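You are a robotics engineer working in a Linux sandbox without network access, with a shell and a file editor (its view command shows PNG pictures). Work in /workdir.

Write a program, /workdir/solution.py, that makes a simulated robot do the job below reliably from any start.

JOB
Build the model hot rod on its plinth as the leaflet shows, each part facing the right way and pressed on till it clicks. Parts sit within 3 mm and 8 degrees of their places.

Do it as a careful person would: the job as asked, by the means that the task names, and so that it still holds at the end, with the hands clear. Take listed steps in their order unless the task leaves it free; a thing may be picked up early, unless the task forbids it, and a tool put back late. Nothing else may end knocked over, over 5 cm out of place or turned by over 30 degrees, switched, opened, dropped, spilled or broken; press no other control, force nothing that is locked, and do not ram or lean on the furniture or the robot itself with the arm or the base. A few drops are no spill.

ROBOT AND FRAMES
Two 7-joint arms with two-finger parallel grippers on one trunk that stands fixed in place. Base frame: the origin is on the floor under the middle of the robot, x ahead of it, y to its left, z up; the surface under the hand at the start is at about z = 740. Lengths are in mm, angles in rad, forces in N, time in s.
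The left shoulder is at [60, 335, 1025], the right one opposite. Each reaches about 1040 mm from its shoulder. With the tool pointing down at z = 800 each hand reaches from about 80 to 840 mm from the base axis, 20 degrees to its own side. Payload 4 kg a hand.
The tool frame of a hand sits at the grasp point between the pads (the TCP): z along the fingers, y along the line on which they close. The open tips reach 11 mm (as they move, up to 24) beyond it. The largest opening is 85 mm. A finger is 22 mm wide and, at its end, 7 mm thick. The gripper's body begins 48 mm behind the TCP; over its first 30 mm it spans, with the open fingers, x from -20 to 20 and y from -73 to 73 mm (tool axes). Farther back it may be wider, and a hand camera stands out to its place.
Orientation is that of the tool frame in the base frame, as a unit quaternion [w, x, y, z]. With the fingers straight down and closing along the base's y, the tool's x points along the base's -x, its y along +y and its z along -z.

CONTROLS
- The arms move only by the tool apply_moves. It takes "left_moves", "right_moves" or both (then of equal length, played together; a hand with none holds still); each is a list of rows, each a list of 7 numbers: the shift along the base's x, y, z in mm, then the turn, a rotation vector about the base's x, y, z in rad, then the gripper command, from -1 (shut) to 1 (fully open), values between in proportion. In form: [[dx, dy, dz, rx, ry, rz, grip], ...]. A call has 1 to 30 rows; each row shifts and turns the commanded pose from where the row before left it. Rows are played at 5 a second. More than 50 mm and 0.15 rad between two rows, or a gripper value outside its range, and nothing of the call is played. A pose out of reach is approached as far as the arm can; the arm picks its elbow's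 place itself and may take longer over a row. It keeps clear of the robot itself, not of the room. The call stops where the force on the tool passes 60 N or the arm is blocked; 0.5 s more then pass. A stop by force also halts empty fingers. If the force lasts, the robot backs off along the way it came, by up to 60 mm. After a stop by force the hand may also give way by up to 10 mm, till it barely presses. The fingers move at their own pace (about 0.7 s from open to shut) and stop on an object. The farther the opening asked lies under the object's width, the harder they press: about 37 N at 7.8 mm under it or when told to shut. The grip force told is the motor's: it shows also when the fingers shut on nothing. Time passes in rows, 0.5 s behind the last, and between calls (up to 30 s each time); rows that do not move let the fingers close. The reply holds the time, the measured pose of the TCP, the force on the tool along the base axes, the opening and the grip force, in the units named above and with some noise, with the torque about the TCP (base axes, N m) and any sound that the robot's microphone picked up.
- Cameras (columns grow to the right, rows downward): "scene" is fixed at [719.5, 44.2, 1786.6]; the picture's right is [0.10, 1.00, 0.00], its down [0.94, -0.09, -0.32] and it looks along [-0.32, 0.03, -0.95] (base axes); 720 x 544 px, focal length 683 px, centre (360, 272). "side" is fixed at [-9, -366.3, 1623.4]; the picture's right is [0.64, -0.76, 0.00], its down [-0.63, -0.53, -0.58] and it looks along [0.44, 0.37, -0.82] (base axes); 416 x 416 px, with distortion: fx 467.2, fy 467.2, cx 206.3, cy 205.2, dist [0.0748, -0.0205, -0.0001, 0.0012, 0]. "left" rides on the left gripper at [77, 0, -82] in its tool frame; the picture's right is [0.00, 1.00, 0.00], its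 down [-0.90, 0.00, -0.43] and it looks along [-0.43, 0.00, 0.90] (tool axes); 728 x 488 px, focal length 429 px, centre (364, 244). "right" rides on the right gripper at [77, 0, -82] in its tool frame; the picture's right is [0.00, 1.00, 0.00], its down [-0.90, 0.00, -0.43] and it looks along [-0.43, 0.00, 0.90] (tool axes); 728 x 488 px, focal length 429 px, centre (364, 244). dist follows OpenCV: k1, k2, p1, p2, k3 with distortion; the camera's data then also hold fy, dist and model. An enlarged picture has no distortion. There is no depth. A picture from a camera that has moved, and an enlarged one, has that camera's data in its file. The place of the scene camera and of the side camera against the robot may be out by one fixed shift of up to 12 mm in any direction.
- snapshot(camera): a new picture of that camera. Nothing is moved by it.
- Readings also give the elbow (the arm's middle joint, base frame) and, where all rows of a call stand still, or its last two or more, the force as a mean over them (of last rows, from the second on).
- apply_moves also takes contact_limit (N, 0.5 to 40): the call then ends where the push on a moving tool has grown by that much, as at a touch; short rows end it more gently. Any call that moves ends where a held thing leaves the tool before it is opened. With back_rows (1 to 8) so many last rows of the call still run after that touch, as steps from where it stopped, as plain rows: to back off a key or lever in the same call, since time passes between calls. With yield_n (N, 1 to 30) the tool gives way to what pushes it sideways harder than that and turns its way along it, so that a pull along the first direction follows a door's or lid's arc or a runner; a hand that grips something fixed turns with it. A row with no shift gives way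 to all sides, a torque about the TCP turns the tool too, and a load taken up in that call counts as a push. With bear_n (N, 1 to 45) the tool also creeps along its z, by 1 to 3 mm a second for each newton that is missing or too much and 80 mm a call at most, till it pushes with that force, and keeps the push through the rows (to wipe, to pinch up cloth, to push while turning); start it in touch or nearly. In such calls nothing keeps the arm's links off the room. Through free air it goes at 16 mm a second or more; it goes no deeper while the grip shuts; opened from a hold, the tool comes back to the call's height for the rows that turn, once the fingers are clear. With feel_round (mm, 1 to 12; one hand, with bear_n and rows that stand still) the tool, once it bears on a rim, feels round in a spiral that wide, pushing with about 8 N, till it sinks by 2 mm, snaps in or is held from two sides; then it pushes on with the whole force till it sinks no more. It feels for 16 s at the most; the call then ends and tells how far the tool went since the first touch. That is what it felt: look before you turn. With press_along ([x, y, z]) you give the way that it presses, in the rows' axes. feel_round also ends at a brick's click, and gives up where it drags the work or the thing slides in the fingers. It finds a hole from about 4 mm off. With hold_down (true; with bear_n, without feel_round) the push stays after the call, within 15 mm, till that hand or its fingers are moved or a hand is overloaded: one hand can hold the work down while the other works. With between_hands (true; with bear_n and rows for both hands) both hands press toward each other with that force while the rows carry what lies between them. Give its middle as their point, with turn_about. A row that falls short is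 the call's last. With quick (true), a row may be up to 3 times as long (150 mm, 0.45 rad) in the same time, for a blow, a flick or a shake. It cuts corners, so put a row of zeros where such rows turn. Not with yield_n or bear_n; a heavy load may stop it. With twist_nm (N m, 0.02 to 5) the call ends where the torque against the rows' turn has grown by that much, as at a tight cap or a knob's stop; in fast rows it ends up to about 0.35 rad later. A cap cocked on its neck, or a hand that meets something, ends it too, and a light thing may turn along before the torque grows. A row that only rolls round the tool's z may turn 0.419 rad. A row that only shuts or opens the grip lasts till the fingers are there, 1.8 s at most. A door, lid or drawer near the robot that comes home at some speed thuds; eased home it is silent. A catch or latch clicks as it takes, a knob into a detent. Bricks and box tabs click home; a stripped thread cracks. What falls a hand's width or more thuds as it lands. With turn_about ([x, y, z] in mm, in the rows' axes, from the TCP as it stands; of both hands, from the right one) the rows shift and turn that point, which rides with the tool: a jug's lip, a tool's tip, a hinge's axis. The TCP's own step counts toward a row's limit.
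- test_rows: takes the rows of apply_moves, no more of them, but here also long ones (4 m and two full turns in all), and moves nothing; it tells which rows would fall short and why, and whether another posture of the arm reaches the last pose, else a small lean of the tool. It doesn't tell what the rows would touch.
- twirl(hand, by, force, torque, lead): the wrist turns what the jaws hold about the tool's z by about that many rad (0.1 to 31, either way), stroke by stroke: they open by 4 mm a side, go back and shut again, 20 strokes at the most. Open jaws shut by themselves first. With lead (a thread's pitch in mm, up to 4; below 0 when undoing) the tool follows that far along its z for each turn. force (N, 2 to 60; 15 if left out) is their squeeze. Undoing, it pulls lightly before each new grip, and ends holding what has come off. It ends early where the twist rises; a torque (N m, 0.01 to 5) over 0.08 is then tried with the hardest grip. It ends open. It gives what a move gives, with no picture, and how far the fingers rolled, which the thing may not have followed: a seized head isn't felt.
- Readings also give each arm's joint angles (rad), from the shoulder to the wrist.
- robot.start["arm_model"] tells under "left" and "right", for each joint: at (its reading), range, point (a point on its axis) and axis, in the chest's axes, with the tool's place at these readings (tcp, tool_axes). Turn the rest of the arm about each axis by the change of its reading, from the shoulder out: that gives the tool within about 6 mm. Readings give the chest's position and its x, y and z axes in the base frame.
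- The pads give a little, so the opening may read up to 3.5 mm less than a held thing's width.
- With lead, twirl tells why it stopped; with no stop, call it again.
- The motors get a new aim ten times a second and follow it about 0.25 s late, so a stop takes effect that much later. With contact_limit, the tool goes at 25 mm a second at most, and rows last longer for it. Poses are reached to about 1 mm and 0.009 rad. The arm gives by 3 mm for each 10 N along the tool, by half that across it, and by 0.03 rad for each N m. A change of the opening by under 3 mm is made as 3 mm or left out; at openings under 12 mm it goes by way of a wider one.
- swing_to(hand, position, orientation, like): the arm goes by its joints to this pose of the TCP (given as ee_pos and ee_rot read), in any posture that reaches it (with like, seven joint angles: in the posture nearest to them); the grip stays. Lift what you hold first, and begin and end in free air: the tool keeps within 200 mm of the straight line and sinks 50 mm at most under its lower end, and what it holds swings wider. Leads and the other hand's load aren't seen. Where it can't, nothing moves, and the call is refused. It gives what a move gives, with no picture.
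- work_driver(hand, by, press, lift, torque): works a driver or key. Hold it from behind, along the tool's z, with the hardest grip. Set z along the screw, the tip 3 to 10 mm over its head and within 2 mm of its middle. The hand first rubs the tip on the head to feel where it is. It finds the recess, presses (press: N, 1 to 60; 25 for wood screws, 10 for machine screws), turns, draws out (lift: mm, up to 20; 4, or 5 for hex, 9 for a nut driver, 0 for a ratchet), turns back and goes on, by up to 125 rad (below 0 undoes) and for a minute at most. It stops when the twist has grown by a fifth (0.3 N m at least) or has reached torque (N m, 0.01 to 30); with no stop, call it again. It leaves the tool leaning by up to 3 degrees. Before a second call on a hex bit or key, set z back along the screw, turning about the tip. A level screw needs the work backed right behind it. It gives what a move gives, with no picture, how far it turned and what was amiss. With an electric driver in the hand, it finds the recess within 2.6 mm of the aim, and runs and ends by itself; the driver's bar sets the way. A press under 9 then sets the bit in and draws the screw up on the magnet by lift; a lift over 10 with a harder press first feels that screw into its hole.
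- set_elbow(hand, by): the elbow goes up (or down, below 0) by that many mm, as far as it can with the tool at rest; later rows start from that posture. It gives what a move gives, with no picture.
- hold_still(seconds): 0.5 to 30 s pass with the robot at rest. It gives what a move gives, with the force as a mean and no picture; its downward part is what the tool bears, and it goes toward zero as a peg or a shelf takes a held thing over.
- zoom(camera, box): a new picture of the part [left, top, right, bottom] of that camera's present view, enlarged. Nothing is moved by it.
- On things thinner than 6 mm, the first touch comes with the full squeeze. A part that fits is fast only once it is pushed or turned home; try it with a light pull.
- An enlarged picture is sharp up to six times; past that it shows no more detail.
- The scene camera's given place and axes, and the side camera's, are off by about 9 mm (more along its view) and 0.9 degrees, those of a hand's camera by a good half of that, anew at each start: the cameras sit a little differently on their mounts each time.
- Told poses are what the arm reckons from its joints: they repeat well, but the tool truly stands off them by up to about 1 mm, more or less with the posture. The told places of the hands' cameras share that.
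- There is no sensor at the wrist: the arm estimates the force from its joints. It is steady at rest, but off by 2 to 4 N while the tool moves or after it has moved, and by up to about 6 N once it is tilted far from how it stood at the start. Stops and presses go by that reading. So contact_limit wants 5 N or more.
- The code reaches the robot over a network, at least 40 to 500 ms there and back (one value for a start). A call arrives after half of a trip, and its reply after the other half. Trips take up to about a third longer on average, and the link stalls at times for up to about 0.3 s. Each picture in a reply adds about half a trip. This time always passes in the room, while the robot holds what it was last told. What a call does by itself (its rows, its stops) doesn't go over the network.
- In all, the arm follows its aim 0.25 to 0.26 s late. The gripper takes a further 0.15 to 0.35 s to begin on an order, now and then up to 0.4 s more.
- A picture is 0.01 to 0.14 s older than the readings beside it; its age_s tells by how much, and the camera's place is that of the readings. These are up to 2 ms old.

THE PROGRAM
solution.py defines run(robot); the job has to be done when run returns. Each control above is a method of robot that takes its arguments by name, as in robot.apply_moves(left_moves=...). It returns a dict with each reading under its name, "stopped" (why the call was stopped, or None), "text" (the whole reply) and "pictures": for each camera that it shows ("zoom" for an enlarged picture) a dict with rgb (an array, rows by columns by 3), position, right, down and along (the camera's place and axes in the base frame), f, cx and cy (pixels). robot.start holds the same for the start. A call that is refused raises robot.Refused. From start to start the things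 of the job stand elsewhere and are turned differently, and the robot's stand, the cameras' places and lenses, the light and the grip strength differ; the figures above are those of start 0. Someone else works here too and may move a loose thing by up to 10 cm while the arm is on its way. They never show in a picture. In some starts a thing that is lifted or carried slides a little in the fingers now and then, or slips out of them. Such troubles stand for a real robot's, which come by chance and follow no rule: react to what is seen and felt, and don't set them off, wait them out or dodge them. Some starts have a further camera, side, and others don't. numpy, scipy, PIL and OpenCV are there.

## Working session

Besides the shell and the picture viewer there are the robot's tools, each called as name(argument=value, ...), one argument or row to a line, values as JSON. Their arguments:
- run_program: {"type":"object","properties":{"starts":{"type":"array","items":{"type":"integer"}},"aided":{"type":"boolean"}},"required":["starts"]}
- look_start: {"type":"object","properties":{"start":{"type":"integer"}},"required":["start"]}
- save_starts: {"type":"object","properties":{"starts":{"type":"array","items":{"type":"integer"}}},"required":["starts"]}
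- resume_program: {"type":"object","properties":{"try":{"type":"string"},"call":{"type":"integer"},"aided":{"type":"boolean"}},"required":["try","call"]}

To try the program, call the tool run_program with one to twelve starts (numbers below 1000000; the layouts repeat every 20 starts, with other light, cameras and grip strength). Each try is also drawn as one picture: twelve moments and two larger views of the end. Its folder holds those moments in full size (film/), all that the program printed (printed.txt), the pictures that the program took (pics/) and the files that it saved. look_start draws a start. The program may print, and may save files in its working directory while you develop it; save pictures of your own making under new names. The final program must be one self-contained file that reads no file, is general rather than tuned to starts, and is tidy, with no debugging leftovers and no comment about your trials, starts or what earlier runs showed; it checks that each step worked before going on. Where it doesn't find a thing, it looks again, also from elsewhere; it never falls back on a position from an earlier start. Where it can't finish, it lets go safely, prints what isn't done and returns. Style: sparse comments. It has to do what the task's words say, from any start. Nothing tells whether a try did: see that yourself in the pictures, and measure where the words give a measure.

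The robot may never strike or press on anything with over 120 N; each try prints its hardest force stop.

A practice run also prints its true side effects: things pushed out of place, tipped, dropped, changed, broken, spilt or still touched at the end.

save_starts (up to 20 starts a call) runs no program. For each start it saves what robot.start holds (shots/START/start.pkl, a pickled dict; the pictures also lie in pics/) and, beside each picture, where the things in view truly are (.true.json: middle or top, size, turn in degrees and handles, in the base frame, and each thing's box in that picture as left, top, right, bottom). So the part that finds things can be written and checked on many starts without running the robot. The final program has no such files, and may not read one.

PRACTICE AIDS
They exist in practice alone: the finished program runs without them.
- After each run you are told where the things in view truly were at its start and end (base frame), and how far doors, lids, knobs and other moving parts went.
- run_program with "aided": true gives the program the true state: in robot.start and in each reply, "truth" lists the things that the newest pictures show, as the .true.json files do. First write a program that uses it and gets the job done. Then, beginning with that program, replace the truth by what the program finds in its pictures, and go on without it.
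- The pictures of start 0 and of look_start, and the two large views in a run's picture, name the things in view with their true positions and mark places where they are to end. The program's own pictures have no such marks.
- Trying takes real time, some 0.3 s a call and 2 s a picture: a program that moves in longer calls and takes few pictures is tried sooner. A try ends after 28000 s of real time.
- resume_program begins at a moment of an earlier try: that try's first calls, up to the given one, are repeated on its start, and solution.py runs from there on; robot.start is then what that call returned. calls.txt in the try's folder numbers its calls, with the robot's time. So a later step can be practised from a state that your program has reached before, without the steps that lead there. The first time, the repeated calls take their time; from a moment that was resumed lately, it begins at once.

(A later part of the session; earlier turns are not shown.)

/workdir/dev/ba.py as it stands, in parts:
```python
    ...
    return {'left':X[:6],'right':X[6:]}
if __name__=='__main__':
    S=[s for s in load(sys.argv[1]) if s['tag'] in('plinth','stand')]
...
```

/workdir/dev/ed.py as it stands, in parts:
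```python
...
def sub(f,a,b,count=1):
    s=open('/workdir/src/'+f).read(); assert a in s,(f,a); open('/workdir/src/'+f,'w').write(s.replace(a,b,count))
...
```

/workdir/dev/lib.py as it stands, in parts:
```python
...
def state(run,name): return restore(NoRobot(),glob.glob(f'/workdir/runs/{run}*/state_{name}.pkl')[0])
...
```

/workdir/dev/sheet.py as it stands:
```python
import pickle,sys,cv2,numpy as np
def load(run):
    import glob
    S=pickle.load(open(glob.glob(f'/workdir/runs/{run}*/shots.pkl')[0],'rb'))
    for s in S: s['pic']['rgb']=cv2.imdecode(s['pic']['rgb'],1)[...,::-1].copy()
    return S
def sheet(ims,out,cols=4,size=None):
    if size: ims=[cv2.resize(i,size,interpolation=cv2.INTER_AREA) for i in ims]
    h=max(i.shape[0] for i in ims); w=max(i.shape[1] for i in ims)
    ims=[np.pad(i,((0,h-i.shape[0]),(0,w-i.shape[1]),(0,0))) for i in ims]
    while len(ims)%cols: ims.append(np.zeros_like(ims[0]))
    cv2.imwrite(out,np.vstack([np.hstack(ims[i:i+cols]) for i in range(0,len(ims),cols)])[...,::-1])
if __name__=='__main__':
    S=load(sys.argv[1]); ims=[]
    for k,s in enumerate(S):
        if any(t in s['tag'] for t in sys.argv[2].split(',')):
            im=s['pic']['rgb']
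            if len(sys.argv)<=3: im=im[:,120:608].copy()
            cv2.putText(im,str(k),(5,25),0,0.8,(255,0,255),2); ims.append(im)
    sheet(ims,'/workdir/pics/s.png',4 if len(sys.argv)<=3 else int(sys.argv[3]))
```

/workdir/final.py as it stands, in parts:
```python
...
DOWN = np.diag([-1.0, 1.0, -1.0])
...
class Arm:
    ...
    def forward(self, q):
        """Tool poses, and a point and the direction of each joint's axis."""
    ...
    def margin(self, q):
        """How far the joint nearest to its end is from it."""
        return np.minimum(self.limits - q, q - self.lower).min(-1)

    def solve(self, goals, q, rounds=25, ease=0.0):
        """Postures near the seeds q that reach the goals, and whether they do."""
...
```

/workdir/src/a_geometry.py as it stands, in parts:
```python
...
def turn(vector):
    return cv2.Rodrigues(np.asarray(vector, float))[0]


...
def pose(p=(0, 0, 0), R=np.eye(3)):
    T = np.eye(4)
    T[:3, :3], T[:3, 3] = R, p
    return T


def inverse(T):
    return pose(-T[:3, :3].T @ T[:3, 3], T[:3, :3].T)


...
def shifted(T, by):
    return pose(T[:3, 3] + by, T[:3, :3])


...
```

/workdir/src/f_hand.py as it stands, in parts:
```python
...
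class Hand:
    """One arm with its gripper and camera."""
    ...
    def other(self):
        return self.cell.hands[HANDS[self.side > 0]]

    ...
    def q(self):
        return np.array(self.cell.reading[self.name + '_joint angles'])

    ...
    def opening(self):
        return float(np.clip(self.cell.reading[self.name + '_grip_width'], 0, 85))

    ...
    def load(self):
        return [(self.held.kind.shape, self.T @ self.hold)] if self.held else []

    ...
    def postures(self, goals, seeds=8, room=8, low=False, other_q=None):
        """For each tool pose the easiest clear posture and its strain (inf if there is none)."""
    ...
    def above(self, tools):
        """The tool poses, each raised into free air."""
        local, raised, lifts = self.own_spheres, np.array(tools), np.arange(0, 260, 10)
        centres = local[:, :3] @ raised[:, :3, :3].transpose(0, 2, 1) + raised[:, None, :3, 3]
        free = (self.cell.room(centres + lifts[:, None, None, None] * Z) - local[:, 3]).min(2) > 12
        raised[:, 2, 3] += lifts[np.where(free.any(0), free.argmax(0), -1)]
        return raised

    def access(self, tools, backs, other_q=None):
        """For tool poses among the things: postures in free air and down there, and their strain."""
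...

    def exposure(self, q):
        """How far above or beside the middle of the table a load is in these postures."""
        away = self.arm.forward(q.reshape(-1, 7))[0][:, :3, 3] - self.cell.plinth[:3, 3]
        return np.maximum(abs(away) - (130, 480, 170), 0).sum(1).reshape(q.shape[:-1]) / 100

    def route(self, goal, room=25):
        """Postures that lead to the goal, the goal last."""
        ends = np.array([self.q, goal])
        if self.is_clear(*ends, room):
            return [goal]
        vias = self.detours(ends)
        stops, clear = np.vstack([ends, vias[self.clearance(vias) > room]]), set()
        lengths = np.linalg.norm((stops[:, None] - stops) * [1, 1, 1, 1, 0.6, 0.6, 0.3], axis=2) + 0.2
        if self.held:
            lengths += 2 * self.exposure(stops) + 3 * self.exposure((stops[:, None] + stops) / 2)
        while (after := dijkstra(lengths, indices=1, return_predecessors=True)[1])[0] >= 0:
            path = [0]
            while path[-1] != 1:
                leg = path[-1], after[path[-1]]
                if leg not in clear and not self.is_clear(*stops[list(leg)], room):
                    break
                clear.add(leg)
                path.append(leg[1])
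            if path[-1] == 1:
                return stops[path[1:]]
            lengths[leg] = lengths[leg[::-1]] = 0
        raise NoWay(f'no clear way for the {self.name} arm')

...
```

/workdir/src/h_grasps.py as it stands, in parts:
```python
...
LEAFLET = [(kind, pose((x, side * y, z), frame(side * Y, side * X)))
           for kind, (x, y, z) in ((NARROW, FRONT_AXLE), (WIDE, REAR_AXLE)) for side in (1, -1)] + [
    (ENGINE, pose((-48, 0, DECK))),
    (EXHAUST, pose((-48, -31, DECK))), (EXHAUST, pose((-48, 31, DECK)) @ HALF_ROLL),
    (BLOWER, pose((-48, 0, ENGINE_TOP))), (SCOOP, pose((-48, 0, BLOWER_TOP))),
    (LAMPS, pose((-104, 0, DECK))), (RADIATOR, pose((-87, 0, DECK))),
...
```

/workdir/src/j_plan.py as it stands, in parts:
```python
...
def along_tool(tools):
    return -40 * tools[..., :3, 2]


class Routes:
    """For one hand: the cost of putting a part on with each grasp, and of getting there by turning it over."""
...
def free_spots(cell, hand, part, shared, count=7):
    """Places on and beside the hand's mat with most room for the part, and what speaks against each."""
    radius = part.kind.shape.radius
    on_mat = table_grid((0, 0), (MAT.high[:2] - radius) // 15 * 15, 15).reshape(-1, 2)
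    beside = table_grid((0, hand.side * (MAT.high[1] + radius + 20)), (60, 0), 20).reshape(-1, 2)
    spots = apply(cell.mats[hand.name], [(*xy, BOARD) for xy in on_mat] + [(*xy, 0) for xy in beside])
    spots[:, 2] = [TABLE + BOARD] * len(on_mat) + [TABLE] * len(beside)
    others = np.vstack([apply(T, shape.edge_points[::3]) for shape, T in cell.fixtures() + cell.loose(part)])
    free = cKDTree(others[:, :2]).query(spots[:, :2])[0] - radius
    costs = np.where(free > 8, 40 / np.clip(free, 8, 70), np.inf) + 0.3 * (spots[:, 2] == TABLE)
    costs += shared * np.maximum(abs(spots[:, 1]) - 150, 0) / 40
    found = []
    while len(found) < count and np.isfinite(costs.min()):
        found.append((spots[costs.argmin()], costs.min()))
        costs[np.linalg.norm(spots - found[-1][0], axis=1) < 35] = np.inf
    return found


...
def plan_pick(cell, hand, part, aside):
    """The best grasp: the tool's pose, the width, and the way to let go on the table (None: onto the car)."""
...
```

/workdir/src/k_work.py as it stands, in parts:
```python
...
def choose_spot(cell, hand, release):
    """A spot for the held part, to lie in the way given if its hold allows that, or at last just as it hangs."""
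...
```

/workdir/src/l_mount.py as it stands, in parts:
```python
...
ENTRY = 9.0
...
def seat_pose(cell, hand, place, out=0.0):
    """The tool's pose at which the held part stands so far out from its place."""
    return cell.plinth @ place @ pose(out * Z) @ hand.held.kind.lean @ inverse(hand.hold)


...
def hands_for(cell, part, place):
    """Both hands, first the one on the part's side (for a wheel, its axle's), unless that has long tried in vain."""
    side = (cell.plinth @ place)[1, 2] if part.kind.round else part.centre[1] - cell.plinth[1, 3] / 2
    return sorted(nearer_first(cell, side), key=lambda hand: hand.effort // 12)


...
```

View /workdir/runs/047_start419/film.png

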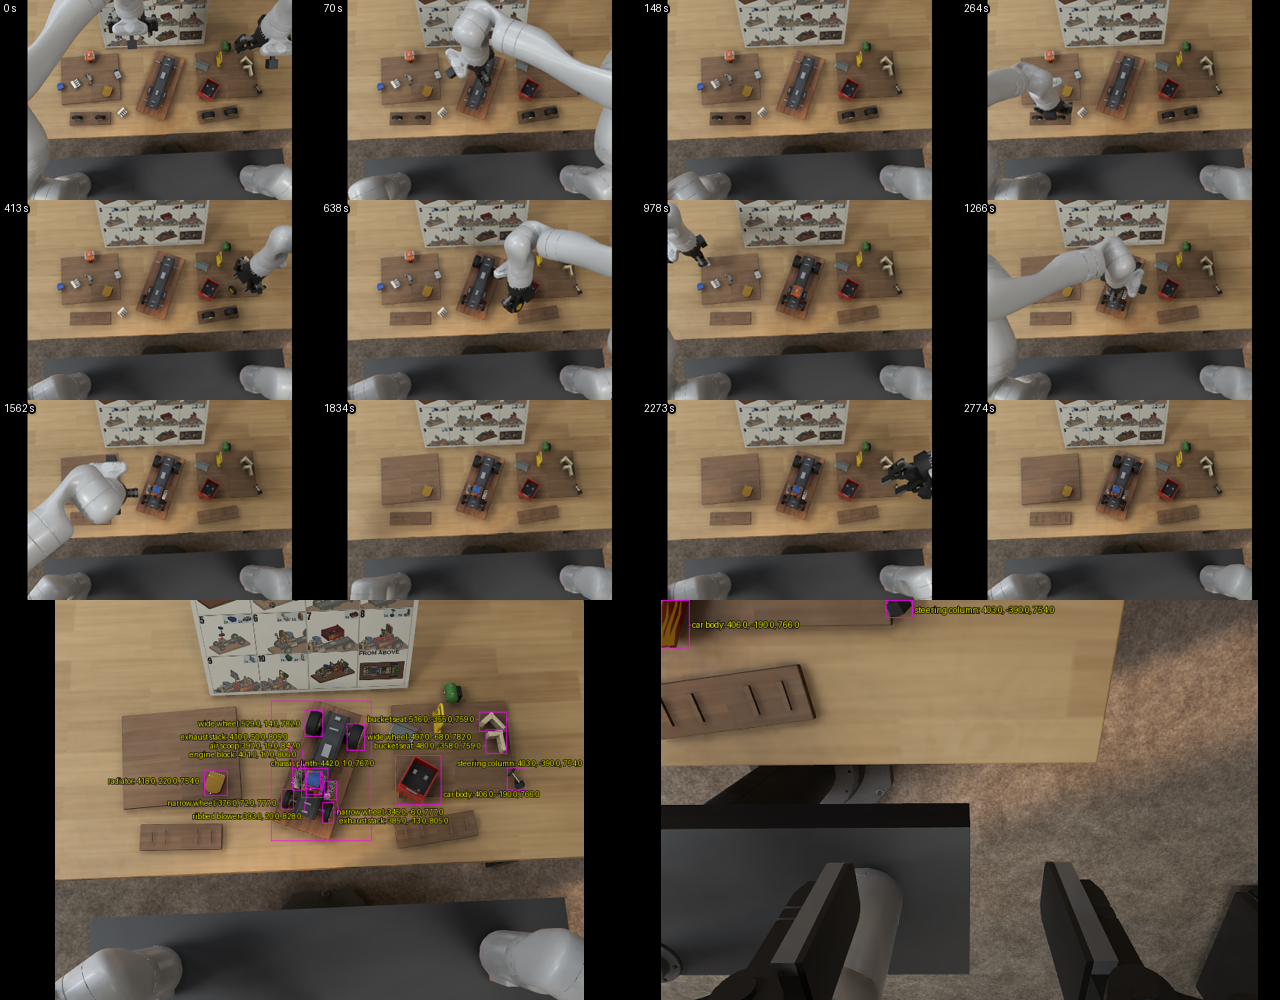

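```bash
cd /workdir && grep -n "carry" dev/*.py mk.sh | head; grep " carry " runs/046_start415/log.txt | head -5; cat mk.sh; sed -n 1,80p dev/lib.py
```

```text
dev/dev.py:62:        P=np.vstack(P); note('carry',len(P)//9,(P.min(0)-self.cell.plinth[:3,3]).round(),(P.max(0)-self.cell.plinth[:3,3]).round())
135 t263 r273 v24 carry 2 [-114.  198.  126.] [  0. 450. 156.]
159 t299 r295 v27 carry 3 [-107.   34.  125.] [ 21. 448. 166.]
218 t400 r358 v37 carry 3 [-114. -176.  121.] [ 17. 289. 156.]
272 t500 r405 v45 carry 3 [ -32. -432.  127.] [102. 291. 166.]
299 t559 r431 v48 carry 3 [ -57. -439.  121.] [  14. -101.  173.]
#!/bin/bash
# usage: mk.sh [extra files]
cat /workdir/src/*.py /workdir/dev/dev.py $@ > /workdir/solution.py
python3 -m py_compile /workdir/solution.py
import sys,glob,pickle,os,time,json
sys.path.insert(0,'/workdir/dev')
from sheet import load,sheet
for _f in sorted(glob.glob('/workdir/src/*.py')): exec(compile(open(_f).read(),_f,'exec'))
def note(*a,show=None): print(*[round(x,2) if isinstance(x,float) else x for x in a])
np.set_printoptions(precision=2,suppress=True,linewidth=200)
def overlay(view,items,crop=None,size=None,label='',flip=False):
    im=(255*(view.rgb/255.)**0.8).astype('u1')
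    pts=[]
    for shape,T in items:
        k=visible_edges(view,shape,T); P=apply(T,shape.edge_points[k]); t=shape.tangents[k]@T[:3,:3].T*shape.lengths[k,None]*0.3
        pts.append((view.project(P-t)[0],view.project(P+t)[0]))
    s=1; o=np.zeros(2)
    if crop is not None:
        uv=view.project(np.vstack([apply(T,sh.corners) for sh,T in items]))[0]; c=(uv.min(0)+uv.max(0))/2; r=(uv.max(0)-uv.min(0)).max()/2*crop
        s=size/2/r; o=c-r
        im=cv2.warpAffine(im,np.array([[s,0,-o[0]*s],[0,s,-o[1]*s]]),(size,size),flags=cv2.INTER_LINEAR)
    for A,B in pts:
        for a,b in zip((A-o)*s*16,(B-o)*s*16): cv2.line(im,tuple(a.astype(int).tolist()),tuple(b.astype(int).tolist()),(0,255,60),1,cv2.LINE_AA,4)
    if flip: im=im[::-1,::-1].copy()
    cv2.putText(im,label,(4,16),0,0.5,(255,0,255),1,cv2.LINE_AA)
    return im
def yawpose(p,deg): return pose(p,turn(Z*np.radians(deg)))
class H_:
    def __init__(s,name): s.name=name; s.correction=np.eye(4); s.wood=np.array([127.,100,76])
def loadv(run,tags=None):
    S=load(run); hands={h:H_(h) for h in HANDS}; out=[]
    for k,s in enumerate(S):
        if tags and not any(s['tag'].startswith(t) for t in tags): continue
        im=s['pic']['rgb']
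        if im.shape[1]>800: s['pic']['rgb']=stitched([[im[:488,:728],im[:488,728:]],[im[488:,:728],im[488:,728:]]])
        v=View(s['pic'],s['corr']); v.hand=hands[s['hand']]; v.tool=s['tool']; v.tag=s['tag']; v.number=k; v.rec=s
        v.blockers=[(fingers(round(s['opening'])),s['tool'])]; out.append(v)
    return out,hands
def pp(T): return str(T[:3,3].round(1))+str(np.degrees(turn_vector(T[:3,:3])).round(2))
def ortho(v,T,O,U,V,ur,vr,k=8,grid=5,label=''):
    u=np.arange(ur[0],ur[1],1/k); w=np.arange(vr[1],vr[0],-1/k)
    P=np.array(O,float)+u[None,:,None]*np.array(U,float)+w[:,None,None]*np.array(V,float)
    im=sample(v.rgb,v.project(apply(T,P))[0]); im=(255*(im/255.)**0.8).astype('u1'); g=im.copy()
    for a in np.arange(np.ceil(ur[0]/grid)*grid,ur[1],grid):
        x=int(round((a-ur[0])*k)); cv2.line(g,(x,0),(x,9999),(0,255,255),1)
    for a in np.arange(np.ceil(vr[0]/grid)*grid,vr[1],grid):
        y=int(round((vr[1]-a)*k)); cv2.line(g,(0,y),(9999,y),(0,255,255),1)
    im=cv2.addWeighted(im,0.7,g,0.3,0)
    for a in np.arange(np.ceil(ur[0]/grid/2)*grid*2,ur[1],grid*2): cv2.putText(im,f'{a:.0f}',(int((a-ur[0])*k)-8,12),0,0.4,(255,255,0),1)
    for a in np.arange(np.ceil(vr[0]/grid/2)*grid*2,vr[1],grid*2): cv2.putText(im,f'{a:.0f}',(0,int((vr[1]-a)*k)+4),0,0.4,(255,255,0),1)
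    cv2.putText(im,label,(30,im.shape[0]-6),0,0.5,(255,0,255),1)
    return im
class Cc: pass
def scene(st):
    """calibrated mat views of a start, by side, and the layout"""
    f=f'/workdir/dev/scene{st}.pkl'
    run={6:'010',0:'010'}.get(st,RUNS.get(st,'011'))+f'_start{st}'
    V,H=loadv(run)
    if not os.path.exists(f):
        views=V[:6]; c=Cc()
        g=sweep(views, CHASSIS, (480, 40), (240, 330), np.arange(0, 360, 4), 4); T=best_of((rough_support(views,CHASSIS,T),T) for T in g)[1]
        g=sweep(views, STAND, T[:2, 3] + (190, 0), (130, 200), np.arange(-24, 25, 3), 4); S=best_of((rough_support(views,STAND,T),T) for T in g)[1]
        c.plinth=calibrate([v for v in V[6:] if v.tag!='mat' and v.size[0]>800],T)[0]
        for v in V: v.T=v.told@v.hand.correction
        c.stand=best_fit(views,STAND,[S])[1]; c.boards=[]
        for side in (1,-1):
            M=find_board(c,views,MAT,c.plinth[:2,3]+(20,290*side),(130,150),np.arange(-9,10,3))
            vs=[v for v in V if v.tag=='mat' and (v.hand.name=='left')==(side>0)]
            if edge_support(vs,MAT,M)[1]>1000: M=best_fit(vs,MAT,[M])[1]
            c.boards.append((MAT,M))
            c.boards.append((RACK,find_board(c,vs+views,RACK,M[:2,3]+(-175,0),(60,130),np.arange(-36,37,4))))
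        pickle.dump(dict(plinth=c.plinth,stand=c.stand,boards=[T for _,T in c.boards],corr={h:H[h].correction for h in H}),open(f,'wb'))
    L=pickle.load(open(f,'rb')); c=Cc(); c.plinth,c.stand=L['plinth'],L['stand']; c.boards=list(zip((MAT,RACK,MAT,RACK),L['boards'])); c.parts=[]
    for v in V: v.T=v.told@L['corr'][v.hand.name]
    c.views={h:[v for v in V if v.tag=='mat' and v.hand.name==h] for h in HANDS}; c.mats=dict(zip(HANDS,L['boards'][::2]))
    for h in HANDS:
        g=table_grid(c.plinth[:2,3],(120,400),10); px=[on_grid(v,v.softened,g,TABLE)[on_grid(v,v.free,g,TABLE)>0] for v in V[:6] if v.hand.name==h]
        H[h].wood=np.median(np.vstack(px),0)
    c.truth={}
    for j in glob.glob(f'/workdir/shots/{st%20}/pics/*.true.json'):
        for t in json.load(open(j))['things']: c.truth[(t['name'],tuple(t['centre']))]=t
    c.truth=list(c.truth.values())
    return c
RUNS={}
```

```bash
cd /workdir && sed -n 80,200p dev/lib.py | cut -c1-220; sed -n 50,70p dev/dev.py | cut -c1-200; ls runs/046_start415; head -c 1500 runs/046_start415/calls.txt; grep -c swing_to runs/046_start415/calls.txt
```

```text
RUNS={}
_src=open('/workdir/dev/dev.py').read()
exec(_src[_src.index("class _Counting"):_src.index("def checkpoint")]); exec(_src[_src.index("def restore"):_src.index("_travel=")]); import pickle as _pk; _N=[0]; _CELL=[None]
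class NoRobot:
    start=None; Refused=RuntimeError
def state(run,name): return restore(NoRobot(),glob.glob(f'/workdir/runs/{run}*/state_{name}.pkl')[0])
def _all(f):
    out=[]
    with open(f,'rb') as h:
        while True:
            try: out.append(pickle.load(h))
            except EOFError: return out
def views_of(run):
    d=glob.glob(f'/workdir/runs/{run}'+'*'*(run[-1]!='/'))[0]; R=_all(d+'/views.pkl') if os.path.exists(d+'/views.pkl') else []; cache={}
    def get(k):
        if k not in cache:
            s=R[k]; v=View(dict(s['pic'],rgb=cv2.imdecode(s['pic']['rgb'],1)[...,::-1]),s['corr']); v.hand=H_(s['hand']); v.hand.correction=s['corr']
            if s['wood'] is not None: v.hand.wood=s['wood']
            v.tool=s['tool']; v.rec=s; v.number=k
            v.blockers=[(fingers(round(s['opening'])),s['tool']),(gripper(round(s['other'][1])),s['other'][0])]; cache[k]=v
        return cache[k]
    return get,R,(_all(d+'/fits.pkl') if os.path.exists(d+'/fits.pkl') else [])
KIND={k.name:k for k in EASIEST_FIRST}
@lru_cache(None)
def car_of(n): return Assembly([(CHASSIS,np.eye(4))]+[(k.shape,T) for k,T in LEAFLET[:n-1]])
def grid_of(ims,cols,out):
    h,w=ims[0].shape[:2]; ims=ims+[np.zeros_like(ims[0])]*(-len(ims)%cols)
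    cv2.imwrite(out,np.vstack([np.hstack(ims[i:i+cols]) for i in range(0,len(ims),cols)])[...,::-1])
        p=Part(EASIEST_FIRST[k]); p.T,p.last_seen,p.sure=T,seen,sure; c.parts.append(p)
    for n,(corr,wood,cmd,held,hold,w) in S['hands'].items():
        h=c.hands[n]; h.correction,h.wood,h.command,h.hold,h.width=corr,wood,cmd,hold,w; h.held=None if held is None else c.parts[held]
    return c
def fresh(robot):
    c=_CELL[0]=Cell(_Counting(robot)); return c

_travel=Hand.travel
def _tr(self,goal):
    if self.held:
        q=self.q; P=[]
        for g in self.route(goal): P.append(self.arm.forward(np.linspace(q,g,9))[0][:,:3,3]); q=g
        P=np.vstack(P); note('carry',len(P)//9,(P.min(0)-self.cell.plinth[:3,3]).round(),(P.max(0)-self.cell.plinth[:3,3]).round())
    _travel(self,goal)
Hand.travel=_tr
calls.txt
film
film.png
fits.pkl
log.txt
pics
printed.txt
solution.py
state_m0.pkl
state_m1.pkl
state_m10.pkl
state_m11.pkl
state_m12.pkl
state_m13.pkl
state_m14.pkl
state_m15.pkl
state_m16.pkl
state_m17.pkl
state_m18.pkl
state_m2.pkl
state_m3.pkl
state_m4.pkl
state_m5.pkl
state_m6.pkl
state_m7.pkl
state_m8.pkl
state_m9.pkl
views.pkl
1 0.1 s snapshot
2 0.4 s snapshot
3 2.5 s swing_to
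4 3.7 s hold_still
5 3.8 s snapshot
6 6.7 s swing_to
7 7.8 s hold_still
8 8.0 s snapshot
9 9.6 s swing_to
10 10.8 s hold_still
11 10.9 s snapshot
12 14.5 s swing_to
13 15.6 s hold_still
14 15.7 s snapshot
15 26.5 s swing_to
16 29.6 s swing_to
17 32.7 s swing_to
18 33.9 s hold_still
19 34.0 s zoom
20 34.2 s zoom
21 34.4 s zoom
22 34.6 s zoom
23 37.6 s swing_to
24 38.8 s hold_still
25 38.9 s zoom
26 39.1 s zoom
27 39.3 s zoom
28 39.5 s zoom
29 41.9 s swing_to
30 43.1 s hold_still
31 43.2 s zoom
32 43.4 s zoom
33 43.6 s zoom
34 43.9 s zoom
35 48.6 s swing_to
36 49.8 s hold_still
37 49.9 s zoom
38 50.1 s zoom
39 50.3 s zoom
40 50.5 s zoom
41 53.4 s swing_to
42 56.1 s swing_to
43 62.0 s swing_to
44 63.1 s hold_still
45 63.3 s zoom
46 63.5 s zoom
47 63.7 s zoom
48 63.9 s zoom
49 68.0 s swing_to
50 69.2 s hold_still
51 69.3 s zoom
52 69.6 s zoom
53 69.8 s zoom
54 70.0 s zoom
55 73.7 s swing_to
56 74.8 s hold_still
57 75.0 s zoom
58 75.2 s zoom
59 75.4 s zoom
60 75.7 s zoom
61 90.2 s swing_to
62 91.4 s hold_still
63 91.5 s zoom
64 91.7 s zoom
65 92.0 s zoom
66 92.2 s zoom
67 103.8 s swing_to
68 105.0 s hold_still
69 105.1 s zoom
70 105.3 s zoom
71 105.5 s zoom
72 105.7 s zoom
73 111.0 s swing_to
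74 112.1 s hold_still
75 112.2 s zoom
76 112.5 s zoom
77 112.7 s zoom
78 112.9 s zoom
79 124.4 s swing_to
80 125.5 s hold_still
81 125.6 s zoom
82 125.9 s zoom
83 126.1 s zoom
84 126.3 s zoom
85 129.7 s swing_to
86 130.8 s hold_still
87 131.0264
```

```bash
cd /workdir && cat src/l_mount.py; sed -n 36,50p dev/dev.py | cut -c1-260
```

```text
# ---------------------------------------------------------------- putting the parts on

ENTRY = 9.0
AIMS = 1.6 * np.array([(0, 0), (-1, 0), (1, 0), (0, 1), (0, -1), (-2, 0), (2, 0)])


def seat_pose(cell, hand, place, out=0.0):
    """The tool's pose at which the held part stands so far out from its place."""
    return cell.plinth @ place @ pose(out * Z) @ hand.held.kind.lean @ inverse(hand.hold)


def sight(cell, hand):
    """Takes the hold and the car's pose afresh from where the hand is; tells whether the car is there."""
    return refit_car(cell, [view.behind(hand.load) for view in (check_hold(cell, hand), hand.look(settle=False))])


def bring_over(cell, hand, place):
    """Carries the held part over its place; gives the postures that the arm will need from there."""
    kind = hand.held.kind
    hand.other.park()
    for _ in range(4):
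        seat = seat_pose(cell, hand, place)
        high, low, strain = hand.access(seat[None], (kind.depth + ENTRY) * (cell.plinth @ place)[:3, 2])
        if not np.isfinite(strain[0]):
            raise NoWay(f'the place of the {kind.name} is out of reach')
        hand.travel(high[0])
        if not sight(cell, hand):
            search_for_car(cell, hand)
        elif np.less(gap(seat, seat_pose(cell, hand, place)), (5, 0.1)).all():
            return np.linspace(high[0], low[0], 3)
    raise Trouble('the car does not stay in its place')


def is_on_peg(cell, hand, place):
    """Whether the held part is seen to be well down its peg or axle."""
    try:
        seen = sight(cell, hand)
    except Unclear:
        return False
    off = inverse(cell.plinth @ place) @ hand.T @ hand.hold
    note('on peg?', off[:3, 3], np.degrees(np.arccos(off[2, 2])))
    return seen and np.hypot(*off[:2, 3]) < 2.2 and off[2, 3] < 4 and off[2, 2] > np.cos(0.17)


def wiggle(hand, way, advance):
    """Goes along the way in a small spiral, so that the socket finds the peg."""
    t, u = np.linspace(0, 1, 31)[:, None], across(way)
    circles = np.cos(6 * np.pi * t) * u + np.sin(6 * np.pi * t) * np.cross(way, u)
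    path = advance * t * way + 2.1 * np.minimum(0.35 + t, 12 * np.minimum(t, 1 - t)).clip(0, 1) * circles
    hand.play([hand.rows(step)[0] for step in np.diff(path, axis=0)])


def engage(cell, hand, place, aim, stops):
    """Slides the held part onto its peg or axle and presses it as far as the grip allows; tells whether it is on.

    stops gathers how far short of its place the part has stuck."""
    kind = hand.held.kind
    seat, way = seat_pose(cell, hand, place), -(cell.plinth @ place)[:3, 2]
    if tightest(seat, hand.width, cell.things(), SNUG)[0] < 0.3:
        raise Trouble(f'the fingers have no room to put the {kind.name} on')
    sideways = frame(way, seat[:3, 1])[:, :2]
    seat = shifted(seat, sideways @ (aim + seat[:3, :3] @ hand.bias @ sideways))
    for out in (ENTRY, 5, 2):
        hand.glide(shifted(seat, -(kind.depth + out) * way), touch=10)
    note('off', aim, hand.bias, hand.T[:3, 3] - seat[:3, 3] + (kind.depth + 2) * way, hand.force, 'tilt', np.degrees(tilt_of(seat)))
    unloaded, clicks, hand.trust = hand.force, cell.clicks, 0.0
    for advance, entered in ((5.0, 2.9), (0.0, 3.5)):
        wiggle(hand, way, advance)
        stops.append(hand.feed(seat, way, unloaded, 8))
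        if stops[-1] < max(entered, kind.depth - 4, min(max(stops), kind.depth + 1) - 2.3) or cell.clicks > clicks:
            break
    else:
        note('MISSED', kind.name)
        return False
    press(cell, hand, way, unloaded, 30)
    if cell.clicks <= clicks and not is_on_peg(cell, hand, place):
        return False
    hand.bias = np.clip(hand.bias + 0.6 * sideways @ aim @ seat[:3, :3], -1.5, 1.5)  # the next part is aimed likewise
    return True


def press(cell, hand, way, unloaded, most):
    """Pushes harder step by step till there is a click or the push grows no more, then eases off."""
    pushes, wanted = [], min(cell.clicks + 1, len(cell.built))
    while len(pushes) < 14 and cell.clicks < wanted:
        hand.shift(2.2 * way, step=0.75)
        pushes.append((unloaded - hand.force) @ way)
        if pushes[-1] > most or (len(pushes) > 3 and pushes[-1] - pushes[-3] < 1.5):
            break
    note('press', np.array(pushes), hand.force, hand.opening)
    hand.shift(-max((unloaded - hand.force) @ way - 4, 0) / STIFFNESS * way, step=2.0)


def touch(hand, tool, way, slack=5.0):
    """Sets the shut fingers lightly against the car; gives the force that the hand read before."""
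    hand.glide(shifted(tool, -(slack + 7) * way), touch=10)
    hand.move(shifted(tool, -(slack + 3) * way))
    unloaded = hand.force
    if hand.feed(tool, way, unloaded, 5) > 6:
        raise Trouble(f'something is in the way of the {hand.name} hand')
    return unloaded


def hold_down(cell, worker, tool, postures):
    helper, plinth = worker.other, cell.plinth
    tool, postures = plan_hold_down(cell, worker, tool, postures)
    helper.set_opening(0)
    helper.travel(postures[0])
    touch(helper, tool, -Z)
    if worker.held and not (sight(cell, worker) and gap(plinth, cell.plinth)[0] < 6):
        raise Trouble('the car has been moved')
    helper.play(helper.rows(np.zeros(3), count=8), bear_n=38, press_along=[0, 0, -1], hold_down=True)
    if helper.force[2] < 20:
        raise Trouble('the chassis is not held down')


def nearer_first(cell, y):
    return sorted(cell.hands.values(), key=lambda hand: -hand.side * y)


def hands_for(cell, part, place):
    """Both hands, first the one on the part's side (for a wheel, its axle's), unless that has long tried in vain."""
    side = (cell.plinth @ place)[1, 2] if part.kind.round else part.centre[1] - cell.plinth[1, 3] / 2
    return sorted(nearer_first(cell, side), key=lambda hand: hand.effort // 12)


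def press_home(cell, hand, kind, place):
    """Presses a part that sits on its peg with the shut fingers: their tips, or for a wheel their sides."""
    crown, way = apply(cell.plinth @ place, kind.crown), -(cell.plinth @ place)[:3, 2]
    if kind.round:
        beside = crown - 11 * way + (tip_reach(0) - 7) * Z
        options = [(2 * side, pose(beside, frame(-Z, side * np.cross(way, Z)))) for side in (1, -1)]
    else:
        options = [(8 * lean ** 2 + abs(y) / 2, T) for y in (0, 3, -3)
                   for T, lean in fingertip_poses(cell, crown + y * cell.plinth[:3, 1], (0.2, 0.4))]
    hand.other.park()
    tool, postures = plan_press(hand, options, way, cell.things())
    hand.set_opening(0)
    hand.travel(postures[0])
    if kind.round:
        hold_down(cell, hand, tool, postures)
    press(cell, hand, way, touch(hand, tool, way, kind.depth), 36)
    hand.withdraw()
    hand.other.withdraw()


def mount(cell, hand, place):
    kind, hand.effort = hand.held.kind, hand.effort + 3
    postures, entry = bring_over(cell, hand, place), kind.depth + ENTRY
    if kind.round:
        hold_down(cell, hand, seat_pose(cell, hand, place), postures)
    hand.glide(hand.above([seat_pose(cell, hand, place, entry)])[0])
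    hand.glide(seat_pose(cell, hand, place, entry), touch=10)
    hold, stops = hand.hold, []
    for aim in AIMS:
        if not sight(cell, hand):
            raise Trouble('the car is not to be made out')
        if not kind.same(hand.hold, hold, 8, 0.22):
            raise Trouble(f'the {kind.name} has turned in the grip')
        if engage(cell, hand, place, aim, stops):
            hand.held.mountings += 1
            roomy = tightest(seat_pose(cell, hand, place), hand.width, cell.things())[0] > 0.5
            let_go(hand, cell.plinth @ place, spare=SPARE - 1 if roomy else SNUG)
            hand.other.withdraw()
            return
        out = (inverse(cell.plinth @ place) @ hand.T @ hand.hold)[2, 3]
        hand.shift(max(entry + 2 - out, 8) * (cell.plinth @ place)[:3, 2], step=4.0)
    raise Trouble(f'the {kind.name} does not go onto its peg')


def sits(cell, hand, part, place):
    """Whether this hand's camera shows the part in its place, or all but pressed into it."""
    kind = part.kind
    if not refit_car(cell, [hand.look().behind([(kind.shape, part.T)])]):
        search_for_car(cell, hand)
    part.T = cell.plinth @ place
    views = [hand.look(part.centre, kind.shape.radius + 15).behind(cell.fixtures())]
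    T = fit(views, kind.shape, part.T, (3, 1.5, 0.8), springs(2, 0.1))
    note('sits', kind.name, cell.has_clicked, judge(views, kind.shape, T)[1], inverse(part.T) @ T, show=(views, kind.shape, T))
    return judge(views, kind.shape, T)[1] > 0.3 and kind.same(T, part.T, 2.5, 0.09)


def secure(cell, hand, part, place):
    """Sees to it that the part has clicked on, and that none has popped out again."""
    kind = part.kind
    near = sorted(LEAFLET[:len(cell.built) - 1], key=lambda step: gap(step[1], place)[0])[:7] * ('pop' in cell.sounds)
    own, in_place, pressed = [(kind, place)] * 2, sits(cell, hand, part, place), False
    for suspect in near + own if cell.sounds[-1:] == ['snap'] else own + near:
        if cell.has_clicked:
            break
        if not (in_place or (look_closely(cell, hand, part) and rides_peg(cell, part, place))):
            raise Trouble(f'the {kind.name} is not on its peg')
        part.presses += 1
        for hand in hands_for(cell, Part(suspect[0], cell.plinth @ suspect[1]), suspect[1]):
            with suppress(NoWay):
                press_home(cell, hand, *suspect)
                in_place, pressed = sits(cell, hand, part, place), True
                break
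    note('MOUNTED', kind.name, cell.has_clicked, in_place, cell.plinth[:2, 3])
    if not cell.has_clicked:
        # two clicks at once sound like one, so a part that stays put under pressing or pulling counts as on
        in_place = in_place or (look_closely(cell, hand, part) and kind.same(part.T, cell.plinth @ place, 2.5, 0.09))
        well_pressed = pressed and part.presses > 3 and (part.mountings > 1 or kind.round or 'snap' in cell.sounds)
        if not (in_place and (well_pressed or part.tugs > 1)):
            raise Trouble(f'the {kind.name} has not clicked on')
    cell.add_to_car(part, place)
def _state(c):
    st={k:v for k,v in c.robot.start.items() if k!='pictures'}
    st['pictures']={h:dict(c.robot.start['pictures'][h],rgb=np.zeros_like(c.robot.start['pictures'][h]['rgb'])) for h in HANDS}
    return dict(start=st,n=_N[0],plinth=c.plinth,stand=c.stand,mats=c.mats,boards=[(s is MAT,T) for s,T in c.boards],built=len(c.built),
        parts=[(EASIEST_FIRST.index(p.kind),p.T,p.last_seen,p.sure) for p in c.parts],
        hands={n:(h.correction,h.wood,h.command,c.parts.index(h.held) if h.held else None,h.hold,getattr(h,'width',0)) for n,h in c.hands.items()},reading={k:v for k,v in c.reading.items() if k!='pictures'})
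def checkpoint(c,name):
    _pk.dump(_state(c),open(f'state_{name}.pkl','wb')); note('== checkpoint',name)
def restore(robot,path):
    S=_pk.load(open(path,'rb')); now=robot.start
    c=Cell(_Counting(robot,S['start'])); c.reading=now or S['reading']; _N[0]=S['n']; _CELL[0]=c
    c.plinth,c.stand,c.mats=S['plinth'],S['stand'],S['mats']; c.boards=[(MAT if m else RACK,T) for m,T in S['boards']]
    c.built+=[(k.shape,T) for k,T in LEAFLET[:S['built']-1]]; c.car=Assembly(c.built); c.parts=[]; c.clicks=S['built']-1
    for k,T,seen,sure in S['parts']:
        p=Part(EASIEST_FIRST[k]); p.T,p.last_seen,p.sure=T,seen,sure; c.parts.append(p)
```

```bash
cd /workdir && cat > dev/carry1.py <<'EOF'
import sys; sys.path.insert(0,'/workdir/dev')
exec(open('/workdir/dev/lib.py').read())
def note(*a,**k): pass
def put(c,h,q):
    T=h.arm.forward(q)[0][0]; x,y,z,w=Rotation.from_matrix(T[:3,:3]).as_quat()
    c.reading=dict(c.reading); c.reading[h.name+'_joint angles']=list(q); c.reading[h.name+'_ee_pos']=list(T[:3,3]); c.reading[h.name+'_ee_rot']=[w,x,y,z]
def park(c,h):
    place=np.array([300,450*h.side,1030]); q,cost=h.postures(np.array([pose(place,turn(a*Z)@DOWN) for a in np.arange(8)*np.pi/4]),seeds=5,room=25)
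    put(c,h,q[cost.argmin()]); h.parked=h.q
def case(run,n):
    c=state(run,'m%d'%n); kind,place=LEAFLET[n]
    parts=[p for p in c.parts if p.kind is kind and p.T is not None]
    if not parts: return
    part=parts[0]; h=hands_for(c,part,place)[0]; park(c,h.other)
    part.routes=Routes(c,h,part,place)
    tool,width,release=plan_pick(c,h,part,False)
    high,low,_=h.access(tool[None],along_tool(tool)); put(c,h,low[0])
    hold=inverse(tool)@part.T; part.T=None; h.held,h.hold,h.width=part,hold,width; c.reading[h.name+'_grip_width']=width
    up=h.above([shifted(tool,25*Z)]); q=h.arm.solve(up,low)[0][0]; put(c,h,q)
    if release is None:
        seat=seat_pose(c,h,place); goal=h.access(seat[None],(kind.depth+ENTRY)*(c.plinth@place)[:3,2])[0][0]
    else: goal=choose_spot(c,h,release)[3]
    return dict(run=run,n=n,hand=h.name,part=c.parts.index(part),hold=hold,width=width,q=q,oq=h.other.q,goal=goal,mount=release is None)
def revive(k):
    c=state(k['run'],'m%d'%k['n']); h=c.hands[k['hand']]; put(c,h,k['q']); put(c,h.other,k['oq']); h.other.parked=h.other.q
    p=c.parts[k['part']]; p.T=None; h.held,h.hold,h.width=p,k['hold'],k['width']; c.reading[h.name+'_grip_width']=k['width']; return c,h
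if __name__=='__main__':
    out=[]
    for run in sys.argv[2:]:
        for n in range(18):
            try: k=case(run,n)
            except (NoWay,IndexError) as e: print(run,n,repr(e)); continue
            if k: out.append(k)
    pickle.dump(out,open(sys.argv[1],'wb')); print(len(out))
EOF
ls -d runs/046* runs/045* runs/044*; (time python3 dev/carry1.py /tmp/c1.pkl 046_start414 046_start415 046_start416 046_start417 & python3 dev/carry1.py /tmp/c2.pkl 046_start418 046_start428 046_start431 ; wait) 2>&1 | tail
```

```text
runs/044_start408
runs/045_start409
runs/046_start414
runs/046_start415
runs/046_start416
runs/046_start417
runs/046_start418
runs/046_start428
runs/046_start431
52
046_start414 1 NoWay('no way to take the narrow wheel')
046_start415 1 NoWay('no way to take the narrow wheel')
046_start416 0 NoWay('no way to take the narrow wheel')
046_start417 1 NoWay('no way to take the narrow wheel')
68

real	3m45.795s
user	3m38.165s
sys	0m1.438s
```

```bash
cd /workdir && cat > dev/carry2.py <<'EOF'
import sys
__name__='x'; exec(open('/workdir/dev/carry1.py').read())
K=pickle.load(open('/tmp/c1.pkl','rb'))+pickle.load(open('/tmp/c2.pkl','rb'))
from scipy.stats import norm
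qs=norm.ppf((np.arange(60)+.5)/60)
def poff(P):
    d=P[:,0]+215; r=95*np.exp(0.65*qs)[None]*(np.maximum(P[:,2:3],60)/200)**0.75
    return (np.arccos(np.clip(d[:,None]/r,-1,1))/np.pi).mean(1)
def risk(c,h,route):
    q=h.q; R=0;Tt=0; P_=[]
    for g in route:
        P=h.arm.forward(np.linspace(q,g,15))[0][:,:3,3]-c.plinth[:3,3]; t=0.6+abs(g-q).max()*1.0; R+=t*poff(P).mean(); Tt+=t; q=g; P_.append(P)
    P=np.vstack(P_); return R,Tt,len(route),P[:,0].min(),P[:,2].max(),poff(P[[0,-1]]).mean()
def test(label):
    out=[];t0=time.time()
    for k in K:
        c,h=revive(k)
        try: out.append(risk(c,h,h.route(k['goal']))+(k['mount'],))
        except NoWay: print('noway',k['run'],k['n'])
    o=np.array(out,float)
    for m in (1,0): s=o[o[:,-1]==m]; print(label,'mount' if m else 'regrasp',len(s),'p=%.4f'%(s[:,0].sum()/s[:,1].sum()),'R=%.4f'%s[:,0].mean(),'t=%.2f legs=%.2f'%(s[:,1].mean(),s[:,2].mean()),'minx',np.percentile(s[:,3],[5,25,50]).round(),'maxz',np.percentile(s[:,4],[50,75,95]).round(),'ends p=%.4f'%s[:,5].mean(),'%.0fs'%(time.time()-t0))
    return o
EOF
cat > /tmp/t1.py <<'EOF'
exec(open('/workdir/dev/carry2.py').read())
test('old')
def exposure(self,q):
    away = self.arm.forward(q.reshape(-1, 7))[0][:, :3, 3] - self.cell.plinth[:3, 3]
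    return (np.maximum(abs(away-(50,0,0)) - (70, 480, 150), 0)@(2,1,1)).reshape(q.shape[:-1]) / 100
Hand.exposure=exposure
test('exp')
def detours(self, ends):
    ways = np.array([(0, 0, 30), (40,0,25), (-30, 0, 70), (-80, 0, 150), (0, 120, 30), (-120, 100, 220), (-60, 260, 120)])
    ends=np.vstack([ends,ends.mean(0)])
    goals = np.array([shifted(T, way * (1, self.side, 1)) for T in self.arm.forward(ends)[0] for way in ways])
    drawn, reached = self.arm.solve(goals, np.repeat(ends, len(ways), 0))
    scatter = np.random.default_rng(0).normal(size=(50, 7)) * np.linspace(0.3, 1, 50)[:, None]
    others = ends.mean(0) + scatter * [0.6, 0.5, 0.6, 0.5, 1, 1, 0.5]
    return np.vstack([drawn[reached], np.clip(others, self.arm.lower + 0.2, self.arm.limits - 0.2)])
Hand.detours=detours
test('det')
EOF
python3 /tmp/t1.py
```

```text
old mount 70 p=0.0284 R=0.0999 t=3.51 legs=2.24 minx [-169. -115.  -55.] maxz [207. 219. 233.] ends p=0.0335 22s
old regrasp 50 p=0.0278 R=0.1133 t=4.07 legs=2.62 minx [-183.  -91.  -51.] maxz [176. 202. 232.] ends p=0.0104 22s
exp mount 70 p=0.0186 R=0.0636 t=3.41 legs=2.11 minx [-169. -115.  -48.] maxz [211. 232. 272.] ends p=0.0335 24s
exp regrasp 50 p=0.0126 R=0.0518 t=4.11 legs=2.50 minx [-98. -51. -27.] maxz [202. 258. 365.] ends p=0.0104 24s
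det mount 70 p=0.0182 R=0.0616 t=3.39 legs=2.11 minx [-169. -115.  -48.] maxz [211. 227. 268.] ends p=0.0335 23s
det regrasp 50 p=0.0122 R=0.0506 t=4.16 legs=2.62 minx [-101.  -56.  -34.] maxz [173. 218. 356.] ends p=0.0104 23s
```

```bash
cd /workdir && cat > /tmp/t2.py <<'EOF'
exec(open('/workdir/dev/carry2.py').read())
def mk(mid,half,w):
    def exposure(self,q):
        away = self.arm.forward(q.reshape(-1, 7))[0][:, :3, 3] - self.cell.plinth[:3, 3]
        return (np.maximum(abs(away-mid) - half, 0)@w).reshape(q.shape[:-1]) / 100
    Hand.exposure=exposure
_det=Hand.detours
def detours(self, ends):
    vias=_det(self,ends)
    if self.held:
        starts=np.vstack([vias,np.linspace(*ends,7)])
        goals=self.arm.forward(starts)[0]
        goals[:,:3,3]=self.cell.plinth[:3,3]+np.clip(goals[:,:3,3]-self.cell.plinth[:3,3],(-10,-450,100),(40,450,100))
        goals=self.above(goals); goals[:,2,3]+=22
        low,reached=self.arm.solve(goals,starts)
        vias=np.vstack([vias,low[reached&(self.arm.margin(low)>0.15)]])
    return vias
if sys.argv[1]=='a':
    mk((50,0,0),(70,480,160),(1.5,1,1.5)); test('w1.5')
    mk((50,0,0),(70,480,160),(1,1,1)); test('w1')
    mk((50,0,0),(70,480,160),(2,1,2)); test('w2')
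else:
    Hand.detours=detours
    mk((50,0,0),(70,480,160),(1.5,1,1.5)); test('proj w1.5')
    mk((50,0,0),(70,480,160),(1,1,1)); test('proj w1')
    mk((50,0,0),(70,480,160),(2,1,2)); test('proj w2')
EOF
python3 /tmp/t2.py a > /tmp/a.txt & python3 /tmp/t2.py b; wait; cat /tmp/a.txt
```

```text
proj w1.5 mount 70 p=0.0175 R=0.0614 t=3.51 legs=2.31 minx [-169. -115.  -48.] maxz [202. 212. 222.] ends p=0.0335 104s
proj w1.5 regrasp 50 p=0.0100 R=0.0409 t=4.08 legs=2.80 minx [-95. -42. -24.] maxz [162. 162. 172.] ends p=0.0104 104s
proj w1 mount 70 p=0.0177 R=0.0609 t=3.43 legs=2.26 minx [-169. -115.  -48.] maxz [202. 212. 222.] ends p=0.0335 74s
proj w1 regrasp 50 p=0.0099 R=0.0399 t=4.03 legs=2.76 minx [-95. -42. -24.] maxz [162. 162. 172.] ends p=0.0104 74s
proj w2 mount 70 p=0.0170 R=0.0617 t=3.63 legs=2.39 minx [-169. -115.  -48.] maxz [202. 210. 222.] ends p=0.0335 99s
proj w2 regrasp 50 p=0.0101 R=0.0418 t=4.14 legs=2.84 minx [-95. -42. -21.] maxz [162. 162. 172.] ends p=0.0104 99s
w1.5 mount 70 p=0.0192 R=0.0657 t=3.42 legs=2.11 minx [-169. -115.  -48.] maxz [211. 227. 268.] ends p=0.0335 29s
w1.5 regrasp 50 p=0.0149 R=0.0621 t=4.15 legs=2.58 minx [-111.  -62.  -36.] maxz [183. 212. 328.] ends p=0.0104 29s
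w1 mount 70 p=0.0194 R=0.0664 t=3.42 legs=2.11 minx [-169. -115.  -48.] maxz [210. 226. 268.] ends p=0.0335 23s
w1 regrasp 50 p=0.0168 R=0.0691 t=4.11 legs=2.54 minx [-120.  -67.  -34.] maxz [183. 210. 323.] ends p=0.0104 23s
w2 mount 70 p=0.0192 R=0.0657 t=3.42 legs=2.11 minx [-169. -115.  -48.] maxz [211. 227. 268.] ends p=0.0335 27s
w2 regrasp 50 p=0.0148 R=0.0612 t=4.13 legs=2.54 minx [-111.  -62.  -36.] maxz [183. 214. 328.] ends p=0.0104 27s
```

```bash
cd /workdir && cat > /tmp/e.py <<'EOF'
import sys; sys.path.insert(0,'/workdir/dev')
from ed import *
sub('f_hand.py','''    def exposure(self, q):
        """How far above or beside the middle of the table a load is in these postures."""
        away = self.arm.forward(q.reshape(-1, 7))[0][:, :3, 3] - self.cell.plinth[:3, 3]
        return np.maximum(abs(away) - (130, 480, 170), 0).sum(1).reshape(q.shape[:-1]) / 100
''','''    def over_table(self, q):
        """Postures with the hand turned as in these, but low over the middle of the table."""
        goals, middle = self.arm.forward(q)[0], self.cell.plinth[:3, 3]
        goals[:, :3, 3] = np.clip(goals[:, :3, 3], middle + (-10, -450, 100), middle + (40, 450, 100))
        goals = self.above(goals)
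        goals[:, 2, 3] += 22
        low, reached = self.arm.solve(goals, q)
        return low[reached & (self.arm.margin(low) > 0.15)]

    def exposure(self, q):
        """How far above or beside the middle of the table a load is in these postures."""
        away = self.arm.forward(q.reshape(-1, 7))[0][:, :3, 3] - self.cell.plinth[:3, 3] - 50 * X
        return np.maximum(abs(away) - (70, 480, 160), 0).sum(1).reshape(q.shape[:-1]) / 100
''')
sub('f_hand.py','''        vias = self.detours(ends)
''','''        vias = self.detours(ends)
        if self.held:
            vias = np.vstack([vias, self.over_table(np.vstack([vias, np.linspace(*ends, 7)]))])
''')
sub('j_plan.py','''    costs += shared * np.maximum(abs(spots[:, 1]) - 150, 0) / 40
''','''    costs += shared * np.maximum(abs(spots[:, 1]) - 150, 0) / 40
    costs += np.maximum(cell.plinth[0, 3] - spots[:, 0], 0) / 100  # away from the table's edge
''')
EOF
python3 /tmp/e.py && cat > /tmp/t3.py <<'EOF'
exec(open('/workdir/dev/carry2.py').read())
test('new')
EOF
python3 /tmp/t3.py; cat src/e_arm.py; sed -n 1,230p src/g_search.py | head -5
```

```text
new mount 70 p=0.0177 R=0.0609 t=3.43 legs=2.26 minx [-169. -115.  -48.] maxz [202. 212. 222.] ends p=0.0335 70s
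new regrasp 50 p=0.0099 R=0.0399 t=4.03 legs=2.76 minx [-95. -42. -24.] maxz [162. 162. 172.] ends p=0.0104 70s


# ---------------------------------------------------------------- the arms

def reading_pose(reading, hand):
    w, x, y, z = reading[hand + '_ee_rot']
    return pose(reading[hand + '_ee_pos'], Rotation.from_quat([x, y, z, w]).as_matrix())


class Arm:
    """Kinematics of one arm, for many postures at once."""

    def __init__(self, start, hand):
        model = start['arm_model'][hand]
        chest = pose(start['chest position'], np.array(start['chest axes']).T)
        self.at, self.limits = np.array(model['at']), np.array(model['range'])[:, 1]
        self.lower = np.array(model['range'])[:, 0]
        self.points = apply(chest, model['point'])
        self.axes = unit(np.array(model['axis']) @ chest[:3, :3].T)
        self.tool = chest @ pose(model['tcp'], frame(*np.array(model['tool_axes'])[[2, 1]]))
        self.skews = np.cross(np.eye(3), self.axes[:, None])

    def forward(self, q):
        """Tool poses, and a point and the direction of each joint's axis."""
        angles = (np.atleast_2d(q) - self.at)[..., None, None]
        turns = np.eye(3) + np.sin(angles) * self.skews + (1 - np.cos(angles)) * (self.skews @ self.skews)
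        n = len(angles)
        R, p = np.broadcast_to(np.eye(3), (n, 3, 3)), np.zeros((n, 3))
        points, axes = np.empty((n, 7, 3)), np.empty((n, 7, 3))
        for j in range(7):
            points[:, j], axes[:, j] = R @ self.points[j] + p, R @ self.axes[j]
            R = R @ turns[:, j]
            p = points[:, j] - R @ self.points[j]
        T = np.tile(np.eye(4), (n, 1, 1))
        T[:, :3, :3], T[:, :3, 3] = R @ self.tool[:3, :3], R @ self.tool[:3, 3] + p
        return T, points, axes

    def margin(self, q):
        """How far the joint nearest to its end is from it."""
        return np.minimum(self.limits - q, q - self.lower).min(-1)

    def solve(self, goals, q, rounds=25, ease=0.0):
        """Postures near the seeds q that reach the goals, and whether they do."""
        q = np.array(q, float)
        for k in range(rounds + 1):
            T, points, axes = self.forward(q)
            twist = Rotation.from_matrix(goals[..., :3, :3] @ T[:, :3, :3].transpose(0, 2, 1)).as_rotvec()
            error = np.c_[(goals[..., :3, 3] - T[:, :3, 3]) / 300, twist]
            if k == rounds or (not ease and abs(error).max() < 1e-3):
                return q, np.linalg.norm(error, axis=1) < 6e-3
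            Jt = np.concatenate([np.cross(axes, T[:, None, :3, 3] - points) / 300, axes], 2)
            J = Jt.transpose(0, 2, 1)
            back = Jt @ np.linalg.inv(J @ Jt + 2e-3 * np.eye(6))
            drift = ease * self.easing(q) if k < rounds - 4 else np.zeros_like(q)
            step = drift + (back @ (error - (J @ drift[..., None])[..., 0])[..., None])[..., 0]
            q += step / np.maximum(1, abs(step).max(1, keepdims=True) / 0.5)
            q = np.clip(q, self.lower + 0.02, self.limits - 0.02)

    def easing(self, q):
        """The way out of the joints' ends and toward an upright elbow."""
        push = np.maximum(0.6 - (q - self.lower), 0) - np.maximum(0.6 - (self.limits - q), 0)
        push[:, 2] -= 0.15 * q[:, 2]
        return push


# ---------------------------------------------------------------- finding the parts

SIGHTS = sphere_points(240)
```

```bash
cd /workdir && cat > /tmp/m.py <<'EOF'
import cv2,numpy as np,sys
ims=[]
for r in sys.argv[1:]:
    im=cv2.imread(f'/workdir/runs/{r}/film.png'); ims.append(im)
    import glob; print(r,sorted(glob.glob(f'/workdir/runs/{r}/film/*'))[-3:])
EOF
python3 /tmp/m.py 047_start420; ls runs/047_start420/pics | tail -3; ls runs/047_start420/pics | wc -l; python3 -c "
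import cv2,glob
for f in sorted(glob.glob('/workdir/runs/047_start420/film/*'))[-4:]: print(f,cv2.imread(f).shape)"
```

```text
047_start420 ['/workdir/runs/047_start420/film/09_1715s.png', '/workdir/runs/047_start420/film/10_2108s.png', '/workdir/runs/047_start420/film/11_2578s.png']
983_zoom.png
984_left.json
984_left.png
646
/workdir/runs/047_start420/film/08_1455s.png (400, 640, 3)
/workdir/runs/047_start420/film/09_1715s.png (400, 640, 3)
/workdir/runs/047_start420/film/10_2108s.png (400, 640, 3)
/workdir/runs/047_start420/film/11_2578s.png (400, 640, 3)
```

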